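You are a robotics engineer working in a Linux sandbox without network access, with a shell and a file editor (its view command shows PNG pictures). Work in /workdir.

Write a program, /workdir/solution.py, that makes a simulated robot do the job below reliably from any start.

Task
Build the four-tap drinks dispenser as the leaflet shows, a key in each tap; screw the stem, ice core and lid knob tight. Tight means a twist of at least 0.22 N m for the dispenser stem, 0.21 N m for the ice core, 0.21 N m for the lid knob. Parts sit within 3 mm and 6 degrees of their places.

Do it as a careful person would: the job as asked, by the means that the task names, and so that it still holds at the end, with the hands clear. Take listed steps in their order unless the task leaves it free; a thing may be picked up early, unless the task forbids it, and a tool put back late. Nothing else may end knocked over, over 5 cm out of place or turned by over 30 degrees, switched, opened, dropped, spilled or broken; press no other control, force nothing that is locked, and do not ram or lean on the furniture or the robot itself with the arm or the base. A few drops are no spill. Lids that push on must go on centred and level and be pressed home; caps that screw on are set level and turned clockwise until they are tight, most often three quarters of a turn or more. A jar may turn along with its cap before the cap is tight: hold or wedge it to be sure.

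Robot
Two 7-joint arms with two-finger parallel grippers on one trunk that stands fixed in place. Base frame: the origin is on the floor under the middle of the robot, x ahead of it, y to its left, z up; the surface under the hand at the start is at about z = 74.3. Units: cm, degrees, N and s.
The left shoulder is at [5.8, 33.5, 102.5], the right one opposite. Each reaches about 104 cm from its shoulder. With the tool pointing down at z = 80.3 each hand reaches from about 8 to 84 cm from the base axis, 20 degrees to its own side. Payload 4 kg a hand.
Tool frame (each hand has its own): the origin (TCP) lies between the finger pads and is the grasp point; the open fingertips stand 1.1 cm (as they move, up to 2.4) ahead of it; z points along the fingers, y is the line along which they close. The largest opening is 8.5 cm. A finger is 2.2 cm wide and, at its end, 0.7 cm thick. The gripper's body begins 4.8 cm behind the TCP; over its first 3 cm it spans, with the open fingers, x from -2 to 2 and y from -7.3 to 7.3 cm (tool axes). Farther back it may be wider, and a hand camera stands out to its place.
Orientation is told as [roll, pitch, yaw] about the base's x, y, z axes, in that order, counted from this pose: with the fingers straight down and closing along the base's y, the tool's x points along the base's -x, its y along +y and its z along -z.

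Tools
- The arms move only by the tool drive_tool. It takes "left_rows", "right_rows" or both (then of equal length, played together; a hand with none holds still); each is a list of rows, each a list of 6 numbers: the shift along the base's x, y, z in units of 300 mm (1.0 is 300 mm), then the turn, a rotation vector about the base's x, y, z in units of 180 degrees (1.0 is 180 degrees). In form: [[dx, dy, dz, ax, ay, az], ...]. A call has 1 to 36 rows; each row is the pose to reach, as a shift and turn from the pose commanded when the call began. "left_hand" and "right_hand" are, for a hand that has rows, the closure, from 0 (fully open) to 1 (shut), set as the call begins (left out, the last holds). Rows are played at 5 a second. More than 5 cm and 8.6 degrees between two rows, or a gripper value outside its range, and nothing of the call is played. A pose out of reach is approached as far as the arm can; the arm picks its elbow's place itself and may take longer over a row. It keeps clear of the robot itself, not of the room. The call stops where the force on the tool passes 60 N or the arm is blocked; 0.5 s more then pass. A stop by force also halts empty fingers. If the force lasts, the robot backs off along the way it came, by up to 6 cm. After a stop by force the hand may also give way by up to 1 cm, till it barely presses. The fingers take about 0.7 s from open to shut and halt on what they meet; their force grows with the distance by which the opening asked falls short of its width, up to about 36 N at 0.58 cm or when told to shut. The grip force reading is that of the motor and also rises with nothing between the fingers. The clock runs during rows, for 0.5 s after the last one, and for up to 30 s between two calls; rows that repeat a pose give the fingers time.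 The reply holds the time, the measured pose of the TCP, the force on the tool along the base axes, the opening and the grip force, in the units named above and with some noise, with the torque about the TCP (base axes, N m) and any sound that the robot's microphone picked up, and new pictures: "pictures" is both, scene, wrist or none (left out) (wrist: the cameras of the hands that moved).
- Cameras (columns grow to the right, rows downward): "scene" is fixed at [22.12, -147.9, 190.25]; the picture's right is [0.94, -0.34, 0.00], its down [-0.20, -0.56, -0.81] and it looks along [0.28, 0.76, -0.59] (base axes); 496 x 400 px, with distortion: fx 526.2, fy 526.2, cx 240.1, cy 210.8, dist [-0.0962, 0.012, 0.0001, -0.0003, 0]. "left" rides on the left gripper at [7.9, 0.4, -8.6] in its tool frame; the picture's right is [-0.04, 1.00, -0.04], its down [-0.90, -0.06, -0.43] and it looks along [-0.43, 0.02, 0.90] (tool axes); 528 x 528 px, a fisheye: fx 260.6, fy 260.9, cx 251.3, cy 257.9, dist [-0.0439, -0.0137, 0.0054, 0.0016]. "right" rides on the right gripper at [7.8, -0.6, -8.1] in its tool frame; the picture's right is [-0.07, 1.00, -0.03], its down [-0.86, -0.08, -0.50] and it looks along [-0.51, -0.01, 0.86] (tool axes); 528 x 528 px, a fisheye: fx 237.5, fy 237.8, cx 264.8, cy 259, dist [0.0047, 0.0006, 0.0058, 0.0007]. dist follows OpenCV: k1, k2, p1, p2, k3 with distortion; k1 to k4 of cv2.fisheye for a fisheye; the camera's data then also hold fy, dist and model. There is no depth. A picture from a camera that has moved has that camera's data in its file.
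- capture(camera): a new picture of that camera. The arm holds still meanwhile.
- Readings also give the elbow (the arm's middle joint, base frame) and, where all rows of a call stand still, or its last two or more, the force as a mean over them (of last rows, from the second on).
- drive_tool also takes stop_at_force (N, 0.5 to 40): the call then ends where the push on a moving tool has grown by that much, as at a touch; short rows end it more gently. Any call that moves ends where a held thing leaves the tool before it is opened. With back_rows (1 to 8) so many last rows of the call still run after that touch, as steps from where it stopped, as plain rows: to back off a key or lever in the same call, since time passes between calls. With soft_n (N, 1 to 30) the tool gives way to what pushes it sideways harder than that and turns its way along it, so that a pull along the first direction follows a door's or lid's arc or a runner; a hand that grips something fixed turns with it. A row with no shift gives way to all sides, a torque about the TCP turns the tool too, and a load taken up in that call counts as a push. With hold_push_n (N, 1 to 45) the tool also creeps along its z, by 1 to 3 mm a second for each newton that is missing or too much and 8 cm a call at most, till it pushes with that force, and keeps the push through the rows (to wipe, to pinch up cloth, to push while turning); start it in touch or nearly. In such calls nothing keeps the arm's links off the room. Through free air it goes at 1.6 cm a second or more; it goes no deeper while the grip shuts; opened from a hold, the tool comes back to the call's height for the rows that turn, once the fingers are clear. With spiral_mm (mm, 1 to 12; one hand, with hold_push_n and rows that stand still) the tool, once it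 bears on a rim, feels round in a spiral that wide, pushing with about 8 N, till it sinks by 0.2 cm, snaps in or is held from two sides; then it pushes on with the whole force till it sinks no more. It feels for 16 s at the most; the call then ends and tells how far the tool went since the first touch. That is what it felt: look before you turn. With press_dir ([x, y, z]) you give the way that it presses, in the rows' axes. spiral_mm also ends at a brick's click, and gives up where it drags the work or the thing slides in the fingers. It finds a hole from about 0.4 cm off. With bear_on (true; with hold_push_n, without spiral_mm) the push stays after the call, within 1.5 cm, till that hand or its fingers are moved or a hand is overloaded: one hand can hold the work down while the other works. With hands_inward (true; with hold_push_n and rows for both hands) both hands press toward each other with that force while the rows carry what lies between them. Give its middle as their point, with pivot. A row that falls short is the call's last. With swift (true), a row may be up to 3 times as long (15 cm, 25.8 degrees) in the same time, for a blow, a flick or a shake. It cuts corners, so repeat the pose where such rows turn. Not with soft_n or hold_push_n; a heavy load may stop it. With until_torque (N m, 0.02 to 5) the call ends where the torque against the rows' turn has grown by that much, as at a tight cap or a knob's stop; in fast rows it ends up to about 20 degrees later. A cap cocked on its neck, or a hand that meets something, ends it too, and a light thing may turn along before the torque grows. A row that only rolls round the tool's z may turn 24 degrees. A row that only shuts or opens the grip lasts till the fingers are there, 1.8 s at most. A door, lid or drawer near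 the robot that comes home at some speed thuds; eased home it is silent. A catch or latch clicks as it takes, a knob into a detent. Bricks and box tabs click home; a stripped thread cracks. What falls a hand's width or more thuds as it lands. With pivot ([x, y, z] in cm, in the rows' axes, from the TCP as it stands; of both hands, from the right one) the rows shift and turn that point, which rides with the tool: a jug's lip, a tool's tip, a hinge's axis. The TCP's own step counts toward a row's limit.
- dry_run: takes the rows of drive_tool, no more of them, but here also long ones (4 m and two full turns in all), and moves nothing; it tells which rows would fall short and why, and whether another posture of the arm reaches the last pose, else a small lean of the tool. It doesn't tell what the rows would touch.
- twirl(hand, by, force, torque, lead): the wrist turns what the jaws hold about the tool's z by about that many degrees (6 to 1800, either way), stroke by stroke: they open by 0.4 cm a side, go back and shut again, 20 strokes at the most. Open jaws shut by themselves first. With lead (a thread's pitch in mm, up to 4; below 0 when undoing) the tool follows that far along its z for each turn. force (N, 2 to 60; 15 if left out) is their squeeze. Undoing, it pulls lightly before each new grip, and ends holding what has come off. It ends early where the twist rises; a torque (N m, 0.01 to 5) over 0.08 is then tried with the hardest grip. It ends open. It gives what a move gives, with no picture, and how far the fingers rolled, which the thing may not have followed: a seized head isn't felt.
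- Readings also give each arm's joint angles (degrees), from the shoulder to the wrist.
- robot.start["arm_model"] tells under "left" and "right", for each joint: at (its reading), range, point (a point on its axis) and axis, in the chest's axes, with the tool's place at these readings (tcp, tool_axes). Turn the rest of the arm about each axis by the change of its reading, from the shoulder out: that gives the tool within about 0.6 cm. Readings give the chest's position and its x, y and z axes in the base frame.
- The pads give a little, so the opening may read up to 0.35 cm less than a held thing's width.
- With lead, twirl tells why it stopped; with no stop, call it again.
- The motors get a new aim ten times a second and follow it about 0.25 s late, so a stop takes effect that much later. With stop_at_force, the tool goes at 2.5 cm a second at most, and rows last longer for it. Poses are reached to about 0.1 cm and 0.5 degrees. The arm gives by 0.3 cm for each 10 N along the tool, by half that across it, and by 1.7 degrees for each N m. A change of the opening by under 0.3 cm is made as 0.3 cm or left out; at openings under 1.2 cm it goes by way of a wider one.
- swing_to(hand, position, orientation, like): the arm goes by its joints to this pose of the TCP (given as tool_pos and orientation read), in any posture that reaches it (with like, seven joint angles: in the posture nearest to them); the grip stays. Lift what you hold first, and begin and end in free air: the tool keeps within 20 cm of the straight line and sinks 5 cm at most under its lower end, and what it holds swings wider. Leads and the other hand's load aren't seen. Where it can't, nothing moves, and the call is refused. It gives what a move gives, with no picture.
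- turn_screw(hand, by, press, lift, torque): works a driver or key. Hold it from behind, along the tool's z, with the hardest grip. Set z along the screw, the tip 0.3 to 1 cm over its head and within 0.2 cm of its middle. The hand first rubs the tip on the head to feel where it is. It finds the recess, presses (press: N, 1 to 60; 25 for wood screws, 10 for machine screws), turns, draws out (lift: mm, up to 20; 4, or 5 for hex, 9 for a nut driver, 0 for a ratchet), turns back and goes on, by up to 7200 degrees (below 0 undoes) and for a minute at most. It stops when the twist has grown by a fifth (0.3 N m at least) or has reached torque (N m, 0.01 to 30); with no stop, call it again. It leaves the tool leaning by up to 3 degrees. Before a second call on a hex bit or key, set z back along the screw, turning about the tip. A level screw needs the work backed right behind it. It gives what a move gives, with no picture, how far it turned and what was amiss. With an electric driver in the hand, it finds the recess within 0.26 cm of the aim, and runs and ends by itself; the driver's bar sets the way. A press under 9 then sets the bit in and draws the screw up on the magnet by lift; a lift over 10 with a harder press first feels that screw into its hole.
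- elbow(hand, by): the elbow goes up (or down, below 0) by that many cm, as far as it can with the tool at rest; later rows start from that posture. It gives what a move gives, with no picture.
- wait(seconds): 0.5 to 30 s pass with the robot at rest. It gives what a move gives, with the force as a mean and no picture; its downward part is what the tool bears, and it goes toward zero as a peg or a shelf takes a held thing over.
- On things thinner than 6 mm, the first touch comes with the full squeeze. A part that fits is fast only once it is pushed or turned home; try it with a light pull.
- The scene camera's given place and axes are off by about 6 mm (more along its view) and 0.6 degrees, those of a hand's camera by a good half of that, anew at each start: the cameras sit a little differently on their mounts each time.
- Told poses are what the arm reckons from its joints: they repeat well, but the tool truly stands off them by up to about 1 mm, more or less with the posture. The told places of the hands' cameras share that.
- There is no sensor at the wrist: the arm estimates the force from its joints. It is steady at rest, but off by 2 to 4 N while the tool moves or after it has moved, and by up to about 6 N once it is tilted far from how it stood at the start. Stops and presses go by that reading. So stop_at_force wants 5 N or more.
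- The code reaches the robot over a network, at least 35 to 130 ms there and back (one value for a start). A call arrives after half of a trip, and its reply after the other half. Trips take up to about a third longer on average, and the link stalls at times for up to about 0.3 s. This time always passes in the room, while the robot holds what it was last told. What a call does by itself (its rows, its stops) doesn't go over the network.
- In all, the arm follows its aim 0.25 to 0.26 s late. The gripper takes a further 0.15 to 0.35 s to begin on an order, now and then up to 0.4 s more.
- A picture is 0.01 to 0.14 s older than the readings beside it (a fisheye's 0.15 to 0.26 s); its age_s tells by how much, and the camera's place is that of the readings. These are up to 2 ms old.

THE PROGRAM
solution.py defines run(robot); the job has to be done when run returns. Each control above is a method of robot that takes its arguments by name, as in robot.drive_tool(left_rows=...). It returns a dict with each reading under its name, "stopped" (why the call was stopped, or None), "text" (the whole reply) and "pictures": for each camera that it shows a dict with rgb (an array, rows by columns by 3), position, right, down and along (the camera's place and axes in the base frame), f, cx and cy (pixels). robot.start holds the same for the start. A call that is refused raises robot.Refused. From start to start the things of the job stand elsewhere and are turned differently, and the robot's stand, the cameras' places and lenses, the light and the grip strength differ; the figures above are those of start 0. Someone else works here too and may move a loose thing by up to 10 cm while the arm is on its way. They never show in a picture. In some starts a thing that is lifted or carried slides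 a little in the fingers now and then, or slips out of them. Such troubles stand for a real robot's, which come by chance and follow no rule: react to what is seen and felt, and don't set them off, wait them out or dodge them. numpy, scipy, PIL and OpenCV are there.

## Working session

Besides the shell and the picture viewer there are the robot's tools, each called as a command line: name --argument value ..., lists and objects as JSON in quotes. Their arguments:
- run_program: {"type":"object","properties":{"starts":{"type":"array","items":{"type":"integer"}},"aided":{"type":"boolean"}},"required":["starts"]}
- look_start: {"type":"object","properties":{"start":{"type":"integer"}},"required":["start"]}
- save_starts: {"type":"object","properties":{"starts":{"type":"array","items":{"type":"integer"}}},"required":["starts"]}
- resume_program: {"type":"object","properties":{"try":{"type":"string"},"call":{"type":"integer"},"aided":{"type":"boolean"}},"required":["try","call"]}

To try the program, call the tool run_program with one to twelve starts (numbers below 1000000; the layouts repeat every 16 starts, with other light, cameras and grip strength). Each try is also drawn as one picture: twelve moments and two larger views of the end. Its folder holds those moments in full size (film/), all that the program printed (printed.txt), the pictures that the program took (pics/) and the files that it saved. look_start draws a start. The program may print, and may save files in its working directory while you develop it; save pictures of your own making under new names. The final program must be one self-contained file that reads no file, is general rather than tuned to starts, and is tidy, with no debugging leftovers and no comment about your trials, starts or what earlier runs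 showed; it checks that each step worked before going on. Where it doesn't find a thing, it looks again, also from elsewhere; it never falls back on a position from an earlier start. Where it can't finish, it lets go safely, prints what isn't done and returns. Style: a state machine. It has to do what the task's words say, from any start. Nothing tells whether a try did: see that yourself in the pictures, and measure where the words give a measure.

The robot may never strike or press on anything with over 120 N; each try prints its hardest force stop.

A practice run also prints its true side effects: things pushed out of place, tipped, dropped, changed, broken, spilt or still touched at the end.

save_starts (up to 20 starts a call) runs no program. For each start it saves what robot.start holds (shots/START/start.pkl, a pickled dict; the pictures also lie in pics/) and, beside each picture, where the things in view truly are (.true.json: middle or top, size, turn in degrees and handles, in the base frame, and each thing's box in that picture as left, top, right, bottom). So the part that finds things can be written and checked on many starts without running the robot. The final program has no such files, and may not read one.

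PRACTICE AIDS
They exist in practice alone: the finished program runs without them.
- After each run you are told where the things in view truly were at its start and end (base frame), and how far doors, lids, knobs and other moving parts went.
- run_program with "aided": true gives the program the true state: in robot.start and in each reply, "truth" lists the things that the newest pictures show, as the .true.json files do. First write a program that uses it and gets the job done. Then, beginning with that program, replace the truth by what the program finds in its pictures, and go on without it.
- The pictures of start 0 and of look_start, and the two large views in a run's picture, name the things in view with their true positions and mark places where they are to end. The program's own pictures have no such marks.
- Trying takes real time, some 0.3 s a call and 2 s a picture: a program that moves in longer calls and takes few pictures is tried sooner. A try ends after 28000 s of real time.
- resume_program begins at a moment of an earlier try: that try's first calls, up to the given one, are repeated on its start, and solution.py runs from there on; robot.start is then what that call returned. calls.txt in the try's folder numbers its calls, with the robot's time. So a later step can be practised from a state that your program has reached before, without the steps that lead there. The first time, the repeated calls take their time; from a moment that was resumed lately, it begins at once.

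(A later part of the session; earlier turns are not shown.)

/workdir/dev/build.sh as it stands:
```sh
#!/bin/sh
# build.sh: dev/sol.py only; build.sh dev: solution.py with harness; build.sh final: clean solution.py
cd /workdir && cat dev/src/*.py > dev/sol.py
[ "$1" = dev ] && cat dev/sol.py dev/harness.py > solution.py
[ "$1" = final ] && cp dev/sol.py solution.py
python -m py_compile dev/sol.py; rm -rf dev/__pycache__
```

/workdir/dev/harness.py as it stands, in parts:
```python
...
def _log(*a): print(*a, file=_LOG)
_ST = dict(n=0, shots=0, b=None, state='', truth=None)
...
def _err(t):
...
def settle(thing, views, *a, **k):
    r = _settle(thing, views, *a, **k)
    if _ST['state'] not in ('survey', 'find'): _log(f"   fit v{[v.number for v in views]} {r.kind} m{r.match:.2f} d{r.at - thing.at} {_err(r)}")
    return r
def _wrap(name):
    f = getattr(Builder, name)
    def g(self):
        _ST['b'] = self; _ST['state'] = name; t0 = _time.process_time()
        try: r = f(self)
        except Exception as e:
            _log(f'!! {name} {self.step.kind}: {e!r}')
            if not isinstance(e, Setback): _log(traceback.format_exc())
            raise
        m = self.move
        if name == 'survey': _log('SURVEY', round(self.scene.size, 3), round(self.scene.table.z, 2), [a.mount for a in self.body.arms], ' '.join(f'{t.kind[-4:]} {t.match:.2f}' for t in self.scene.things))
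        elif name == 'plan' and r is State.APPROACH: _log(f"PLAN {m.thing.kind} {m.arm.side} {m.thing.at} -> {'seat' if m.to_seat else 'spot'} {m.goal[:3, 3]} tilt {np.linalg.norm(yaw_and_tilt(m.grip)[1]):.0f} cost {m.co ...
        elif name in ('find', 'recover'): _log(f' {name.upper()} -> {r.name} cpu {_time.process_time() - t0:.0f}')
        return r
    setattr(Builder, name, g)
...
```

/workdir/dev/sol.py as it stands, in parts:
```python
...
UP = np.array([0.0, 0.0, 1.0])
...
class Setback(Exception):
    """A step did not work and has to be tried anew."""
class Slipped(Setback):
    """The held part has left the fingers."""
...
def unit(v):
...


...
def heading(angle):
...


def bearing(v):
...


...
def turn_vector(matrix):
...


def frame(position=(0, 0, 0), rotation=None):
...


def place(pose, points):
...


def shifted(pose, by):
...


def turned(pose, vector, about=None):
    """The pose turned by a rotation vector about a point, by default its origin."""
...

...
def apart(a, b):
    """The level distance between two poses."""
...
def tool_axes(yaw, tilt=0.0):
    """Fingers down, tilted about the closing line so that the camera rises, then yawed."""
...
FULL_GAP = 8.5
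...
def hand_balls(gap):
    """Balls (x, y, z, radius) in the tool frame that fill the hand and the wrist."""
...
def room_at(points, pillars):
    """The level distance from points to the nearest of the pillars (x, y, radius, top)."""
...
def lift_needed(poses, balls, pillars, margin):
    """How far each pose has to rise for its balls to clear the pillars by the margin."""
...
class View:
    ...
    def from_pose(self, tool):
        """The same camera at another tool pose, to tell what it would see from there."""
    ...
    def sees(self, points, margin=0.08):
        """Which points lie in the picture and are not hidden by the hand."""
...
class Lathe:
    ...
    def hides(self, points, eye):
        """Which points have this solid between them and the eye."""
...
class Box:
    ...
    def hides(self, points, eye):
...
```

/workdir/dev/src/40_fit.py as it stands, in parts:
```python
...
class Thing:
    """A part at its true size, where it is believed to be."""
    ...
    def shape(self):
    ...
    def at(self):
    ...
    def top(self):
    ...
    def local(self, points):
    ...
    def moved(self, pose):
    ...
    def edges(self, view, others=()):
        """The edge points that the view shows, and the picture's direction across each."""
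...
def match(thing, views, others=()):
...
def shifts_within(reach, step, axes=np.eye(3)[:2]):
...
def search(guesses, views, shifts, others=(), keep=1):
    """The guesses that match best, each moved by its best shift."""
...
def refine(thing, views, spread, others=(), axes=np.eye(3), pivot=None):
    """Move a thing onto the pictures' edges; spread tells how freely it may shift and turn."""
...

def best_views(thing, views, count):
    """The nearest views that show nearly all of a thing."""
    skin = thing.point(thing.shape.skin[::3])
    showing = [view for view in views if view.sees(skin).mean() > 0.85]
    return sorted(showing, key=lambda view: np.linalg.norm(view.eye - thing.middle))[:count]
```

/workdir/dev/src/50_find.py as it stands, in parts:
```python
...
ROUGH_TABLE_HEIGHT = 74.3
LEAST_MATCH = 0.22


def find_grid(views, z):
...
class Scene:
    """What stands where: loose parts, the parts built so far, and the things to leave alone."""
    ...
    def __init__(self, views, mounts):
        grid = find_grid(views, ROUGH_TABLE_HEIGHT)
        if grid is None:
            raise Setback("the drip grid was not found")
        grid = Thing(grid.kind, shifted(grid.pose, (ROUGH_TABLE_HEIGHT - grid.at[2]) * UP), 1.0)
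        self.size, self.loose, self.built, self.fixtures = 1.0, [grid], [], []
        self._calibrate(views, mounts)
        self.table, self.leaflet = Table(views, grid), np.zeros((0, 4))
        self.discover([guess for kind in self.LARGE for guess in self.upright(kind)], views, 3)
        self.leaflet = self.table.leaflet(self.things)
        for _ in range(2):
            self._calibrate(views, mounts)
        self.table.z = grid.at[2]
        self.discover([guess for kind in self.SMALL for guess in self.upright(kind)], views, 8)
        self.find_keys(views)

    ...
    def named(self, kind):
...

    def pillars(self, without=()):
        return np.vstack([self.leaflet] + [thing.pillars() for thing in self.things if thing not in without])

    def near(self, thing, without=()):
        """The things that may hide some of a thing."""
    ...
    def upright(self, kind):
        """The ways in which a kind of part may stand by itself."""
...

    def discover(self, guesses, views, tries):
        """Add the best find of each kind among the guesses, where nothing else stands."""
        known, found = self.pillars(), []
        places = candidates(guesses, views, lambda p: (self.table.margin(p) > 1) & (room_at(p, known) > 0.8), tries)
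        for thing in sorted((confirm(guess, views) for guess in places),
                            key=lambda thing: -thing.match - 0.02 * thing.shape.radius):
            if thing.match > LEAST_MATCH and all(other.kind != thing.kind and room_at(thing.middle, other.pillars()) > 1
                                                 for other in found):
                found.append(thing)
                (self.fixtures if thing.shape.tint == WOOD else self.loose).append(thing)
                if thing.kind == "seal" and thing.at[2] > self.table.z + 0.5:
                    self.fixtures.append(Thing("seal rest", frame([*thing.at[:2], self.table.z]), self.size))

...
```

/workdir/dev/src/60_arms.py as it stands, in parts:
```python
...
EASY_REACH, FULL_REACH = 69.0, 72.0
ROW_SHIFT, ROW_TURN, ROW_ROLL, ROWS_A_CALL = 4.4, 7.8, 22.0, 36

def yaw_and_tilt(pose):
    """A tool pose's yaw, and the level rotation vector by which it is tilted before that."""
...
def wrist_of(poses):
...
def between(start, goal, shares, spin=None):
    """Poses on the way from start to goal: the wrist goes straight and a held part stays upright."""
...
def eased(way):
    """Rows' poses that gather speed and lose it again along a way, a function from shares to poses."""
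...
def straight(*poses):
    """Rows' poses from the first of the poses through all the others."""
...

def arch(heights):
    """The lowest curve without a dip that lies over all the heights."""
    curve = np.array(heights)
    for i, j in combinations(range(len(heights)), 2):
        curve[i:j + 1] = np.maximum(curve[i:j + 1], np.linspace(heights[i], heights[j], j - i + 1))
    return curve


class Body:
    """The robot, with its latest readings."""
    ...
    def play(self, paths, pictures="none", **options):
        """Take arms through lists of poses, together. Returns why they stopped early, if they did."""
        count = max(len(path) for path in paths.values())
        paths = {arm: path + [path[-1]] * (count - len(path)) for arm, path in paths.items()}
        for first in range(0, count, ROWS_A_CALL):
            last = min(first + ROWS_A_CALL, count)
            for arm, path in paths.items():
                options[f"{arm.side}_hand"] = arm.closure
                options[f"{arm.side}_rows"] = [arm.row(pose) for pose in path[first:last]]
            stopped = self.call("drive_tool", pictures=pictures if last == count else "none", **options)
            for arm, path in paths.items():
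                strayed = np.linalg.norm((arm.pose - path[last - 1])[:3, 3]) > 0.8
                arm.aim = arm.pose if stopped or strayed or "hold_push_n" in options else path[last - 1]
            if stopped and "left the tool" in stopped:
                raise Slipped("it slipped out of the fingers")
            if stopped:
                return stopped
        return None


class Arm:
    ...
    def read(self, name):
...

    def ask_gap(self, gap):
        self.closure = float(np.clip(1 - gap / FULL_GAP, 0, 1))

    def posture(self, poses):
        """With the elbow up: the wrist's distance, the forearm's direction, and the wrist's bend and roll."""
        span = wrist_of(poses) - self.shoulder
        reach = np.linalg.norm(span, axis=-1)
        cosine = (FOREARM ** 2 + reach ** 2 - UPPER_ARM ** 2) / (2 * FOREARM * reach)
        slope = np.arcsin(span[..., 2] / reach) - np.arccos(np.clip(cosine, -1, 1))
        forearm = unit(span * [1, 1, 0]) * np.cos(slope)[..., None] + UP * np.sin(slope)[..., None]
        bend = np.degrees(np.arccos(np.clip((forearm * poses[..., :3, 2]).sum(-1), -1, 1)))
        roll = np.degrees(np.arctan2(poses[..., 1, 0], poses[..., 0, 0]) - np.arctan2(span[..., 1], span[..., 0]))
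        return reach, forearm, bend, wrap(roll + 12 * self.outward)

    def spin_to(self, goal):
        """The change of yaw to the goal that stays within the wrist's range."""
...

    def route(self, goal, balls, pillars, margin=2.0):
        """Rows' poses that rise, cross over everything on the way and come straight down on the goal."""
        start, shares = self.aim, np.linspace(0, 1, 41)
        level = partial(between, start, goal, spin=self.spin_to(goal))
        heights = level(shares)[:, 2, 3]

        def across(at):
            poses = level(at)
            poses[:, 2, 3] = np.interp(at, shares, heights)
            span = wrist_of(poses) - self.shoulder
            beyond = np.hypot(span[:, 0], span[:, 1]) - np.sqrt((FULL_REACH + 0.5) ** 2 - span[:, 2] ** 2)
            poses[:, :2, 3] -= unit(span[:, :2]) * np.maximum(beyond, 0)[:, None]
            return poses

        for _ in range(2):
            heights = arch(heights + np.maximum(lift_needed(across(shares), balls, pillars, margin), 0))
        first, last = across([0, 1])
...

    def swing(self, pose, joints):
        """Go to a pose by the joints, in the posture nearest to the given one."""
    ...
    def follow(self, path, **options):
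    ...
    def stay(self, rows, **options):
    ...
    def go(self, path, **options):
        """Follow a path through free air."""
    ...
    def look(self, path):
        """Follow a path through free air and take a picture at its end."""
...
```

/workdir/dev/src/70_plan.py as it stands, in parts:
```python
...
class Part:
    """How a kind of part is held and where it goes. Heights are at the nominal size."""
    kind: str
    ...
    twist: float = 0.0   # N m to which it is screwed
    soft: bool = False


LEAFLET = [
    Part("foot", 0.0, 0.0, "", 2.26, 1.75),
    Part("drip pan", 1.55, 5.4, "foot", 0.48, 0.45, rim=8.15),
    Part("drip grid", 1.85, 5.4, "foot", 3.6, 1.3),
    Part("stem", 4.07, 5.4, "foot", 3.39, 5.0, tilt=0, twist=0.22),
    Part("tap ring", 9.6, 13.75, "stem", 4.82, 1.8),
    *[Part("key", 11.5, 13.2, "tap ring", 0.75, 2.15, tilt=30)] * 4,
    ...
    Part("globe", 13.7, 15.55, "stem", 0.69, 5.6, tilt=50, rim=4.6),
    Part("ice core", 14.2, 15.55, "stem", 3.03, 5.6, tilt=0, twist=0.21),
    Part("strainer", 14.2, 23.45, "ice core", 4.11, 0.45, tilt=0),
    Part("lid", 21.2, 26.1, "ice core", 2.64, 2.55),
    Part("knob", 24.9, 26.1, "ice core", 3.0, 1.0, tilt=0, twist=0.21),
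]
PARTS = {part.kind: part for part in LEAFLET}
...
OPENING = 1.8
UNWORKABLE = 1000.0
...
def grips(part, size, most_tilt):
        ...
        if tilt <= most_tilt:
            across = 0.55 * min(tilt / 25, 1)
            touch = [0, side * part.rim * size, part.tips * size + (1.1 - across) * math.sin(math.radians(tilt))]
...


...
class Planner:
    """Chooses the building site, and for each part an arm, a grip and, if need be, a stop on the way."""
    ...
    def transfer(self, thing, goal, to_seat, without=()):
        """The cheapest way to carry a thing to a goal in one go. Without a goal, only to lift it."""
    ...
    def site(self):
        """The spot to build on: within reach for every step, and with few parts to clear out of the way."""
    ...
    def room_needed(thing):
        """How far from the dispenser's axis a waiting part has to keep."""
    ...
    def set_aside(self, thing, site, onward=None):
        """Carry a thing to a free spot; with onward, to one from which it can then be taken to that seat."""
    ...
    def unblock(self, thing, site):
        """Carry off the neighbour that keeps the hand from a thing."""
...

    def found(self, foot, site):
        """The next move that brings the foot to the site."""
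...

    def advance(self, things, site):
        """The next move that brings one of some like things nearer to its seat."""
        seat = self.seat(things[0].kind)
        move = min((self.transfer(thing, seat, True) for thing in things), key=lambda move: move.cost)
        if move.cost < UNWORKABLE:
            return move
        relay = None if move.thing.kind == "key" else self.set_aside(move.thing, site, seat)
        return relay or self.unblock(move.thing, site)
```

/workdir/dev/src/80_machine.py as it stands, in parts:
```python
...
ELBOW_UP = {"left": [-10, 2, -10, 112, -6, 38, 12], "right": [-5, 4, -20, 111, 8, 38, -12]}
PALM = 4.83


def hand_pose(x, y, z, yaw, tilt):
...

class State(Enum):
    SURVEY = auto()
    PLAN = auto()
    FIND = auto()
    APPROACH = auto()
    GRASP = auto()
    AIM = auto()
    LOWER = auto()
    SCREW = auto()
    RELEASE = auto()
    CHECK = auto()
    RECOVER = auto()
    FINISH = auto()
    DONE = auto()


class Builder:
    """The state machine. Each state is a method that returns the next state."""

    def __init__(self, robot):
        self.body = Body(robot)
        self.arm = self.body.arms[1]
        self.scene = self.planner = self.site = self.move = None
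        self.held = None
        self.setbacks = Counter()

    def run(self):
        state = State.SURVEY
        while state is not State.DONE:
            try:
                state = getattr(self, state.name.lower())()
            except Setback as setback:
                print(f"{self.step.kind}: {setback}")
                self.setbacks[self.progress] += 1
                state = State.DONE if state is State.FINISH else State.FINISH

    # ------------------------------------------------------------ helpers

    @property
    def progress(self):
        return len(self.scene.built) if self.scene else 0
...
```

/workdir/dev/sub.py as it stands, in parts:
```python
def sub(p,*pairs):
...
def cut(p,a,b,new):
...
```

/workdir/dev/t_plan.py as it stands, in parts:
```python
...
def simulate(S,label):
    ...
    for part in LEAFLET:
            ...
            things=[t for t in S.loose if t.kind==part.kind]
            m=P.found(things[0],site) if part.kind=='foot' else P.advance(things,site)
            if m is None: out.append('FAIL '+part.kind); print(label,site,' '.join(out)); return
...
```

```bash
cd /workdir/dev && cat sub.py && python - <<'EOF'
from sub import *
sub('60_arms.py',
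("""                strayed = np.linalg.norm((arm.pose - path[last - 1])[:3, 3]) > 0.8
                arm.aim = arm.pose if stopped or strayed or "hold_push_n" in options else path[last - 1]
""","""                arm.track(arm.pose if stopped or "hold_push_n" in options else path[last - 1])
"""),
('''    def ask_gap(self, gap):''','''    def track(self, told):
        """Keep the aim between the pose told and the one measured, which friction puts a little off."""
        strayed = np.linalg.norm((self.pose - told)[:3, 3]) > 0.8
        self.aim = between(told, self.pose, [1.0 if strayed else 0.5])[0]

    def ask_gap(self, gap):'''),
('''    def route(self, goal, balls, pillars, margin=2.0):''','''    def within_reach(self, poses, reach):
        """The poses, drawn level toward the shoulder where the wrist would be farther off than this."""
        span, poses = wrist_of(poses) - self.shoulder, poses.copy()
        beyond = np.hypot(span[..., :1], span[..., 1:2]) - np.sqrt(reach ** 2 - span[..., 2:] ** 2)
        poses[..., :2, 3] -= unit(span[..., :2]) * np.maximum(beyond, 0)
        return poses

    def route(self, goal, balls, pillars, margin=2.0):'''),
("""            span = wrist_of(poses) - self.shoulder
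            beyond = np.hypot(span[:, 0], span[:, 1]) - np.sqrt((FULL_REACH + 0.5) ** 2 - span[:, 2] ** 2)
            poses[:, :2, 3] -= unit(span[:, :2]) * np.maximum(beyond, 0)[:, None]
            return poses
""","""            return self.within_reach(poses, FULL_REACH + 0.5)
"""))
sub('70_plan.py',
('Part("drip pan", 1.55, 5.4, "foot", 0.48, 0.45, rim=8.15)','Part("drip pan", 1.55, 5.4, "foot", 0.45, 0.38, tilt=38, rim=8.15)'),
("across = 0.55 * min(tilt / 25, 1)","across = 0 if part.rim else 0.55 * min(tilt / 25, 1)"))
cut('70_plan.py','    def found(self, foot, site):',None,'''    def advance(self, things, site):
        """The next move that brings one of some like things nearer to its place."""
        for thing in sorted(self.scene.loose, key=lambda thing: -thing.top[2]):
            in_the_way = room_at(site, thing.pillars()) < self.room_needed(thing) * thing.size
            if in_the_way and thing.kind not in (things[0].kind, "key"):
                if move := self.set_aside(thing, site) or self.unblock(thing, site):
                    return move
        if things[0].kind == "foot":
            move = self.transfer(things[0], frame(site), False)
            return move if move.cost < UNWORKABLE else self.unblock(move.thing, site)
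        seat = self.seat(things[0].kind)
        move = min((self.transfer(thing, seat, True) for thing in things), key=lambda move: move.cost)
        if move.cost < UNWORKABLE:
            return move
        relay = None if move.thing.kind == "key" else self.set_aside(move.thing, site, seat)
        return relay or self.unblock(move.thing, site)


''')
sub('50_find.py',
("LEAST_MATCH = 0.22\n","LEAST_MATCH = 0.22\nROAMING = 10.0\n"),
("        self.size, self.loose, self.built, self.fixtures = 1.0, [grid], [], []\n","        self.size, self.loose, self.built, self.fixtures, self.lost = 1.0, [grid], [], [], []\n"),
('''    def pillars(self, without=()):
        return np.vstack([self.leaflet] + [thing.pillars() for thing in self.things if thing not in without])
''','''    def pillars(self, without=(), roaming=0.0):
        """Pillars around everything; those of loose parts wider by as much as someone may have moved them."""
        return np.vstack([self.leaflet] + [thing.pillars() + [0, 0, roaming * (thing in self.loose), 0]
                                           for thing in self.things if thing not in without]
                         + [thing.pillars() + [0, 0, ROAMING, 0] for thing in self.lost if roaming])
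'''),
('''    def discover(self, guesses, views, tries):''','''    def lose(self, thing):
        """Note that a thing is no longer where it was."""
        for things in (self.loose, self.built):
            if thing in things:
                things.remove(thing)
                self.lost.append(thing)

    def review(self, views, without=()):
        """Lose the loose parts that these views should show well, and do not."""
        for thing in [thing for thing in self.loose if thing.kind != "key" and thing not in without]:
            good = [view for view in best_views(thing, views, 3) if unit(view.eye - thing.middle)[2] > 0.6
                    and len(thing.edges(view, self.near(thing))[0]) > 0.7 * len(thing.edges(view)[0])]
            if good and max(settle(thing, [view], 0.6, self.near(thing)).match for view in good) < LEAST_MATCH:
                self.lose(thing)

    def discover(self, guesses, views, tries):'''))
cut('80_machine.py','class State(Enum):',None,'''class State(Enum):
    SURVEY = auto()
    PLAN = auto()
    FIND = auto()
    APPROACH = auto()
    GRASP = auto()
    LIFT = auto()
    AIM = auto()
    LOWER = auto()
    SCREW = auto()
    RELEASE = auto()
    CHECK = auto()
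    RECOVER = auto()
    FINISH = auto()
    DONE = auto()


class Builder:
    """The state machine. Each state is a method that returns the next state."""

    def __init__(self, robot):
        self.body = Body(robot)
        self.arm = self.body.arms[1]
        self.scene = self.planner = self.site = self.move = None
        self.held = None          # the pose of the part in the hand, in the tool's frame
        self.origin = None        # where that part was taken from
        self.misses = 0           # how often it failed to go in since then
        self.setbacks = Counter()
        self.sought = set()       # kinds that a search of the whole table did not turn up

    def run(self):
        state = State.SURVEY
        while state is not State.DONE:
            try:
                state = getattr(self, state.name.lower())()
            except Setback as setback:
                print(f"{self.step.kind}, {state.name.lower()}: {setback}")
                self.setbacks[self.progress] += 1
                if isinstance(setback, Slipped):
                    self.held = None
                if state is State.FINISH:
                    state = State.DONE
                else:
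                    state = State.RECOVER if self.setbacks[self.progress] < MOST_SETBACKS + 4 else State.FINISH

    # ------------------------------------------------------------ helpers

    @property
    def progress(self):
        return len(self.scene.built) if self.scene else 0

    @property
    def step(self):
        return LEAFLET[min(self.progress, len(LEAFLET) - 1)]

    @property
    def part(self):
        return PARTS[self.move.thing.kind]

    @property
    def width(self):
        return self.part.width * self.scene.size

    @property
    def missing(self):
        """The kinds of which fewer parts are known than the leaflet shows."""
        return set(Counter(part.kind for part in LEAFLET) - Counter(thing.kind for thing in self.scene.things))

    def carried(self):
        """The held part, brought up to date with the hand."""
        self.move.thing.pose = self.arm.pose @ self.held
        return self.move.thing

    def balls(self, arm):
        """The hand's balls, with those of what it holds."""
        balls = np.vstack([hand_balls(round(gap, 1)) for gap in {arm.gap, max(arm.gap, FULL_GAP * (1 - arm.closure))}])
        if self.held is None or arm is not self.arm:
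            return balls
        skin = self.move.thing.moved(self.held).point(self.move.thing.shape.skin)
        return np.vstack([balls, np.c_[skin, np.full(len(skin), 0.2)]])

    def obstacles(self, roaming=0.0):
        return self.scene.pillars([] if self.held is None else [self.move.thing], roaming)

    def route(self, goal, arm=None):
        arm = arm or self.arm
        return arm.route(goal, self.balls(arm), self.obstacles(ROAMING))

    def raised(self, pose, least, roaming=0.0):
        """The pose, raised by at least so much and till the hand is clear of everything."""
        return shifted(pose, UP * max(least, lift_needed(pose[None], self.balls(self.arm), self.obstacles(roaming), 1.0)[0]))

    def down_to(self, pose):
        """Rows' poses that go level till they are over a nearby pose, and then straight down on it."""
        return straight(self.arm.aim, shifted(pose, max((self.arm.aim - pose)[2, 3], 0.6) * UP), pose) + [pose]

    def park(self, arm):
        goal = hand_pose(34, 56 * arm.outward, 108, 180 + 30 * arm.outward, 5)
        if apart(arm.pose, goal) > 2:
            arm.go(self.route(goal, arm))

    def take_arm(self, arm):
        """Work with this arm, with the other one out of its way."""
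        for other in self.body.arms:
            if other is not arm:
                self.park(other)
        self.arm = arm

    def open_hand(self, by):
        self.arm.ask_gap(self.width + by)
        self.arm.stay(4)

    def shut_hand(self, **options):
        self.arm.ask_gap(self.width - 0.25 if self.part.soft else 0)
        self.arm.stay(6, **options)
        if abs(self.arm.gap - self.width) > 0.35:
            raise Setback("the fingers did not close on it")

    def look_around(self, point):
        """Three pictures of the table round a point."""
        self.take_arm(min(self.body.arms, key=lambda arm: np.linalg.norm(point - arm.shoulder)))
        arm, views, out = self.arm, [], bearing(point - self.arm.shoulder)
        arm.ask_gap(0)
        for side in (-1, 0, 1):
            x, y, _ = point - 12 * heading(out + 65 * side)
            pose = arm.within_reach(hand_pose(x, y, self.scene.table.z + 21, out + 180 + 25 * side, 26), EASY_REACH)
            views.append(arm.look(self.route(arm.within_reach(self.raised(pose, 0, ROAMING), FULL_REACH))))
        return views

    def vantage(self, aligned, target):
        """A pose near the aligned one from which the held part leaves the target's top in sight."""
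        back = -heading(bearing(aligned[:3, 0]))
        marks = target.top + np.array([1.2 * heading(a) - z * UP for a in range(0, 360, 60) for z in (0, 1.5)])
        for distance in range(0, 15, 2):
            pose = shifted(self.raised(aligned, 0), distance * back)
            view, part = self.arm.last_view.from_pose(pose), self.move.thing.moved(pose @ self.held)
            solids = [solid.hides(part.local(marks), part.local(view.eye)) for solid in part.shape.solids]
            if view.sees(marks).all() and not np.any(solids):
                break
        return self.raised(pose, 0)

    def check_hold(self, view):
        """See whether the part has slid in the fingers, and if so, how it sits now."""
        if self.arm.gap < self.width - 0.35:
            raise Slipped("it is no longer in the fingers")
        self.held = np.linalg.inv(view.tool) @ refit_held(self.carried(), view, bool(self.part.rim)).pose

    # ------------------------------------------------------------ states

    def survey(self):
        """Look over the whole table with both hands, calibrate their cameras and find the parts."""
        arms, views = self.body.arms, []
        for arm, pose in zip(arms, SURVEY[0]):
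            arm.swing(hand_pose(*pose), ELBOW_UP[arm.side])
            arm.ask_gap(0)
        for poses in SURVEY:
            goals = {arm: hand_pose(*pose) for arm, pose in zip(arms, poses)}
            self.body.play({arm: eased(partial(between, arm.aim, goal, spin=arm.spin_to(goal))) + [goal] * 2
                            for arm, goal in goals.items()}, pictures="wrist")
            views += [arm.view() for arm in arms]
        self.scene = Scene(views, {arm.side: arm.mount for arm in arms})
        self.planner = Planner(self.scene, arms)
        return State.PLAN

    def plan(self):
        """Choose the next move toward the leaflet's next step."""
        self.move = None
        if self.progress == len(LEAFLET) or self.setbacks[self.progress] >= MOST_SETBACKS:
            return State.FINISH
        things = [thing for thing in self.scene.loose if thing.kind == self.step.kind]
        if not things or self.missing - self.sought:
            return State.FIND
        if self.scene.built:
            self.site = self.scene.built[0].at
        elif self.site is None:
            self.site = self.planner.site()
        move = self.planner.advance(things, self.site)
        if move is None:
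            raise Setback("no hand can get at it")
        self.take_arm(move.arm)
        self.move = move
        return State.APPROACH

    def find(self):
        """Look again for the missing parts: round where they were last, then all over the table."""
        scene = self.scene
        for point in [thing.middle for thing in scene.lost] + [np.r_[xy, scene.table.z] for xy in SEARCH]:
            if self.missing:
                views = self.look_around(point)
                scene.review(views)
                scene.discover([guess for kind in sorted(self.missing) for guess in scene.upright(kind)], views, 6)
        scene.lost, self.sought, self.site = [], self.missing, None
        if not any(thing.kind == self.step.kind for thing in scene.loose):
            raise Setback("it was not found")
        return State.PLAN

    def approach(self):
        """Come over the part and see exactly where it is now, and that its neighbours have stayed."""
        arm, move, scene, thing = self.arm, self.move, self.scene, self.move.thing
        arm.ask_gap(max(self.width + OPENING, 6.5))
        for roaming in (ROAMING, 0):
            pose = self.raised(thing.pose @ move.grip, 4.0, roaming)
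            if roaming or np.linalg.norm((arm.aim - pose)[:3, 3]) > 1.5:
                view = arm.look(self.route(arm.within_reach(pose, FULL_REACH)) if roaming else straight(arm.aim, pose))
                scene.review([view], [thing])
                seen = settle(thing, [view], 1.0, scene.near(thing))
                if seen.match < LEAST_MATCH:
                    scene.lose(thing)
                if scene.lost:
                    return State.PLAN
                thing.pose = seen.pose
        if thing.kind == "foot" and apart(thing.pose, move.goal) < 0.8:
            scene.loose.remove(thing)
            scene.built.append(thing)
            return State.PLAN
        return State.GRASP

    def grasp(self):
        """Close the fingers on the part, and see how it sits in them."""
        arm, thing, pose = self.arm, self.move.thing, self.move.thing.pose @ self.move.grip
        arm.ask_gap(self.width + OPENING)
        over = shifted(pose, (arm.aim - pose)[2, 3] * UP)
        arm.go(straight(arm.aim, over) + [over] * 3)
        arm.go(straight(arm.aim, pose), stop_at_force=12)
        self.shut_hand(pictures="wrist")
        thing.pose = settle(thing, [arm.view()], 0.8 if self.part.rim else 0.25, self.scene.near(thing)).pose
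        self.held, self.origin, self.misses = np.linalg.inv(arm.pose) @ thing.pose, thing.pose, 0
        return State.LIFT

    def lift(self):
        """Lift the part straight up and see that it has come along."""
        self.check_hold(self.arm.look(straight(self.arm.aim, shifted(self.arm.aim, 3.5 * UP))))
        return State.AIM

    def aim(self):
        """Carry the part to where the camera sees both it and its goal, and measure both."""
        move, scene = self.move, self.scene
        aligned = move.goal @ np.linalg.inv(self.held)
        if not move.to_seat:
            self.check_hold(self.arm.look(self.route(self.raised(aligned, 3.0))))
            return State.LOWER
        support = scene.named(self.part.support)
        target = Thing("tap", frame([*move.goal[:2, 3], support.at[2]]), scene.size) if self.part.kind == "key" else support
        view = self.arm.look(self.route(self.vantage(aligned, target)))
        self.check_hold(view)
        hiding = [self.carried()] + scene.built[scene.built.index(support) + 1:]
        seen = settle(support, [view], 0.6, hiding)
        if seen.match < LEAST_MATCH:
            raise Setback(f"the {support.kind} is not where it was")
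        change = seen.pose @ np.linalg.inv(support.pose)
        for thing in scene.built[scene.built.index(support) if target is not support else 0:]:
            thing.pose = change @ thing.pose
        move.goal = change @ move.goal
        if target is not support:
            tap = settle(target.moved(change @ target.pose), [view], 0.15, hiding)
            move.goal[:2, 3] = tap.at[:2]
        return State.LOWER

    def lower(self):
        """Line the part up over its goal and bring it down gently till it bears."""
        arm, move, part = self.arm, self.move, self.part
        home = move.goal @ np.linalg.inv(self.held)
        start = shifted(home, ((part.entry - part.seat) * self.scene.size + 0.6 if move.to_seat else 2.0) * UP)
        if move.to_seat:
            home[2, 3] = max(home[2, 3], self.scene.named(part.support).top[2] - PALM + 1.0)
        arm.go(self.down_to(start))
        miss = (move.goal[:3, 3] - self.carried().at) * [1, 1, 0]
        arm.follow([shifted(arm.aim, miss - z * UP) for z in np.arange(0.1, (arm.pose - home)[2, 3] + 0.45, 0.2)],
                   stop_at_force=6)
        slack = 0.65 if part.twist and move.to_seat else 0.3
        if (arm.pose - home)[2, 3] > slack and move.to_seat and part.feel:
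            arm.stay(3, hold_push_n=8, spiral_mm=3, press_dir=[0, 0, -1])
        if (arm.pose - home)[2, 3] > slack:
            raise Setback("it caught on the way down")
        return State.SCREW if part.twist and move.to_seat else State.RELEASE

    def screw(self):
        """Turn the part clockwise, stroke by stroke, till it holds more than the twist asked for."""
        arm, thing = self.arm, self.carried()
        angle = min(arm.roll + ROLL_LIMIT, 150)
        arm.follow([turned(arm.aim, -a * UP, thing.at) for a in np.arange(0, angle, ROW_TURN)], hold_push_n=5)
        for _ in range(7):
            self.carried()
            loaded = arm.read("ft_torque")[2]
            self.open_hand(1.0)
            if loaded - arm.read("ft_torque")[2] > self.part.twist + 0.05:
                return State.RELEASE
            centred = frame([*self.move.goal[:2, 3], arm.pose[2, 3]], tool_axes(yaw_and_tilt(arm.pose)[0]))
            arm.go([centred])
            arm.go(rolled(arm.aim, arm.roll - ROLL_LIMIT))
            self.shut_hand()
            self.held = np.linalg.inv(arm.pose) @ thing.pose
            arm.follow(rolled(arm.aim, arm.roll + ROLL_LIMIT), hold_push_n=5, until_torque=0.4)
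        raise Setback("it did not get tight")

    def release(self):
        self.carried()
        self.held = None
        self.open_hand(1.2)
        return State.CHECK

    def check(self):
        """Rise from the part and see that it stays where it belongs."""
        arm, move, scene = self.arm, self.move, self.scene
        move.thing.pose = move.goal
        view = arm.look(straight(arm.aim, self.raised(arm.aim, 4.0)))
        seen = settle(move.thing, [view], 0.6, scene.near(move.thing))
        if seen.match < LEAST_MATCH or (move.to_seat and apart(seen.pose, move.goal) > 0.35):
            raise Setback("it is not in its place")
        move.thing.pose = seen.pose
        if move.to_seat or move.thing.kind == "foot":
            scene.loose.remove(move.thing)
            scene.built.append(move.thing)
        return State.PLAN

    def recover(self):
        """After a setback: aim a held part anew or take it back; else let go, rise and look for it."""
        arm, move = self.arm, self.move
        if move is None:
            return State.PLAN if self.scene else State.SURVEY
        if self.held is None:
            self.open_hand(OPENING)
            move.thing.pose = frame([*(arm.pose @ np.linalg.inv(move.grip))[:2, 3], self.scene.table.z])
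            arm.go(straight(arm.aim, arm.within_reach(self.raised(arm.aim, 4.0), FULL_REACH)))
            self.scene.lose(move.thing)
            return State.PLAN
        self.misses += 1
        if self.misses >= 3 or self.setbacks[self.progress] >= MOST_SETBACKS:
            move.goal, move.to_seat = self.origin, False
        arm.go(straight(arm.aim, self.raised(arm.aim, 1.0)))
        return State.AIM

    def finish(self):
        """Take the hands clear and tell what is left undone."""
        undone = [part.kind for part in LEAFLET[self.progress:]]
        print("Not done: " + ", ".join(undone) if undone else "The dispenser is built.")
        if self.held is not None:
            self.arm.follow(straight(self.arm.aim, shifted(self.arm.aim, -30 * UP)), stop_at_force=6)
            self.release()
        for arm in self.body.arms if self.scene else ():
            self.park(arm)
        return State.DONE


def run(robot):
    Builder(robot).run()
''')
sub('80_machine.py',("PALM = 4.83\n","""SEARCH = [(55, -62), (78, -58), (82, -34), (56, -38), (56, -14), (82, -10), (56, 10), (82, 14), (80, 38), (56, 34)]
PALM = 4.83
MOST_SETBACKS = 4
"""))
sub('60_arms.py',("ROW_SHIFT, ROW_TURN","ROLL_LIMIT = 160.0\nROW_SHIFT, ROW_TURN"),
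('''def arch(heights):''','''def rolled(pose, angle):
    """Rows' poses that roll the tool round its z."""
    return [turned(pose, a * pose[:3, 2]) for a in np.linspace(0, angle, int(abs(angle) / ROW_ROLL) + 2)[1:]]


def arch(heights):'''))
sub('70_plan.py',("    soft: bool = False\n","    soft: bool = False   # it is held lightly\n    feel: bool = False   # if it catches, it may be rubbed round till it sinks\n"),
('3.6, 1.3)','3.6, 1.3, feel=True)'),('tilt=0, twist=0.22)','tilt=0, twist=0.22, feel=True)'),('4.82, 1.8)','4.82, 1.8, feel=True)'),
('5.6, tilt=0, twist=0.21)','5.6, tilt=0, twist=0.21, feel=True)'),('2.64, 2.55)','2.64, 2.55, feel=True)'),('1.0, tilt=0, twist=0.21)','1.0, tilt=0, twist=0.21, feel=True)'))
sub('40_fit.py',('def best_views(thing, views, count):','''def refit_held(thing, view, may_sag):
    """A held thing as it was, unless the view clearly shows that it has slid or swung between the pads."""
    axes, pivot = view.tool[:3, :3].T, place(view.tool, 1.5 * UP)
    swings = product((0, -3, 3, -6, 6) if may_sag else (0,), range(-12, 13, 3))
    guesses = [thing.moved(turned(thing.pose, swing @ axes[:2], pivot)) for swing in swings]
    found = search(guesses, [view], shifts_within(0.8, 0.08, axes[::2]))[0]
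    found = refine(found, [view], np.array([0.2, 0.05, 0.2, 2.0 * may_sag, 2.0, 0]), (), axes, pivot)
    unmoved = refine(thing, [view], np.array([0.01, 0.05, 0, 0, 0, 0]), (), axes, pivot)
    return found if found.match > unmoved.match + 0.12 else thing


def best_views(thing, views, count):'''))
EOF
python - <<'EOF'
s=open('/workdir/dev/harness.py').read()
s=s.replace("""    if _ST['state'] not in ('survey', 'find'): _log(""","""    if _ST['state'] not in ('survey', 'find') and (not _ST.get('rev') or r.match < .3): _log(""")
s=s.replace("def _wrap(name):","""_review = Scene.review
def review(self, *a):
    _ST['rev'] = 1; _review(self, *a); _ST['rev'] = 0
Scene.review = review
_refit = refit_held
def refit_held(thing, view, *a):
    r = _refit(thing, view, *a); R = view.tool[:3, :3]
    _log(f"   hold v{view.number} {r.kind} m{match(thing, [view]):.2f} {_err(thing)}" + ('' if r is thing else f" SLID m{r.match:.2f} d{(r.middle - thing.middle) @ R} a{turn_vector(r.pose[:3, :3] @ thing.pose[:3, :3].T) @ R} {_err(r)}"))
    return r
def _wrap(name):""")
open('/workdir/dev/harness.py','w').write(s)
EOF
./build.sh dev; sed -i "s/m=P.found(things\[0\],site) if part.kind=='foot' else P.advance(things,site)/m=P.advance(things,site)/" t_plan.py; python t_plan.py 014_start9 014_start12
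```

```text
def sub(p,*pairs):
    p='/workdir/dev/src/'+p; s=open(p).read()
    for a,b in pairs:
        assert s.count(a)==1,(p,a,s.count(a)); s=s.replace(a,b)
    open(p,'w').write(s)
def cut(p,a,b,new):
    p='/workdir/dev/src/'+p; s=open(p).read(); i=s.index(a); j=s.index(b,i) if b else len(s)
    open(p,'w').write(s[:i]+new+s[j:])
17 [(0.53, -4), (0.55, 4), (0.56, -2), (0.5, 1)]
014_start9 [ 65. -29.] 0 >lid:R10/0 >foot:R10/0 pan:L38/1 grid:R10/0 stem:R/1 ring:R38/1 key:R10/4 key:R/2 key:R/2 key:R/1 seal:R10/3 lobe:L45/1 core:R/1 iner:R/0 lid:R20/0 knob:R/1
17 [(0.67, -1), (0.65, -1), (0.63, 0), (0.56, -2)]
014_start12 [ 58. -53.] 1 >iner:R/0 >foot:R10/0 pan:R30/1 grid:R10/0 stem:R/3 ring:R38/1 key:R/2 key:R10/2 key:R10/2 key:R/2 seal:R10/3 >lobe:L38/1 lobe:R30/1 core:R/0 iner:R/0 lid:R20/0 knob:R/0
```

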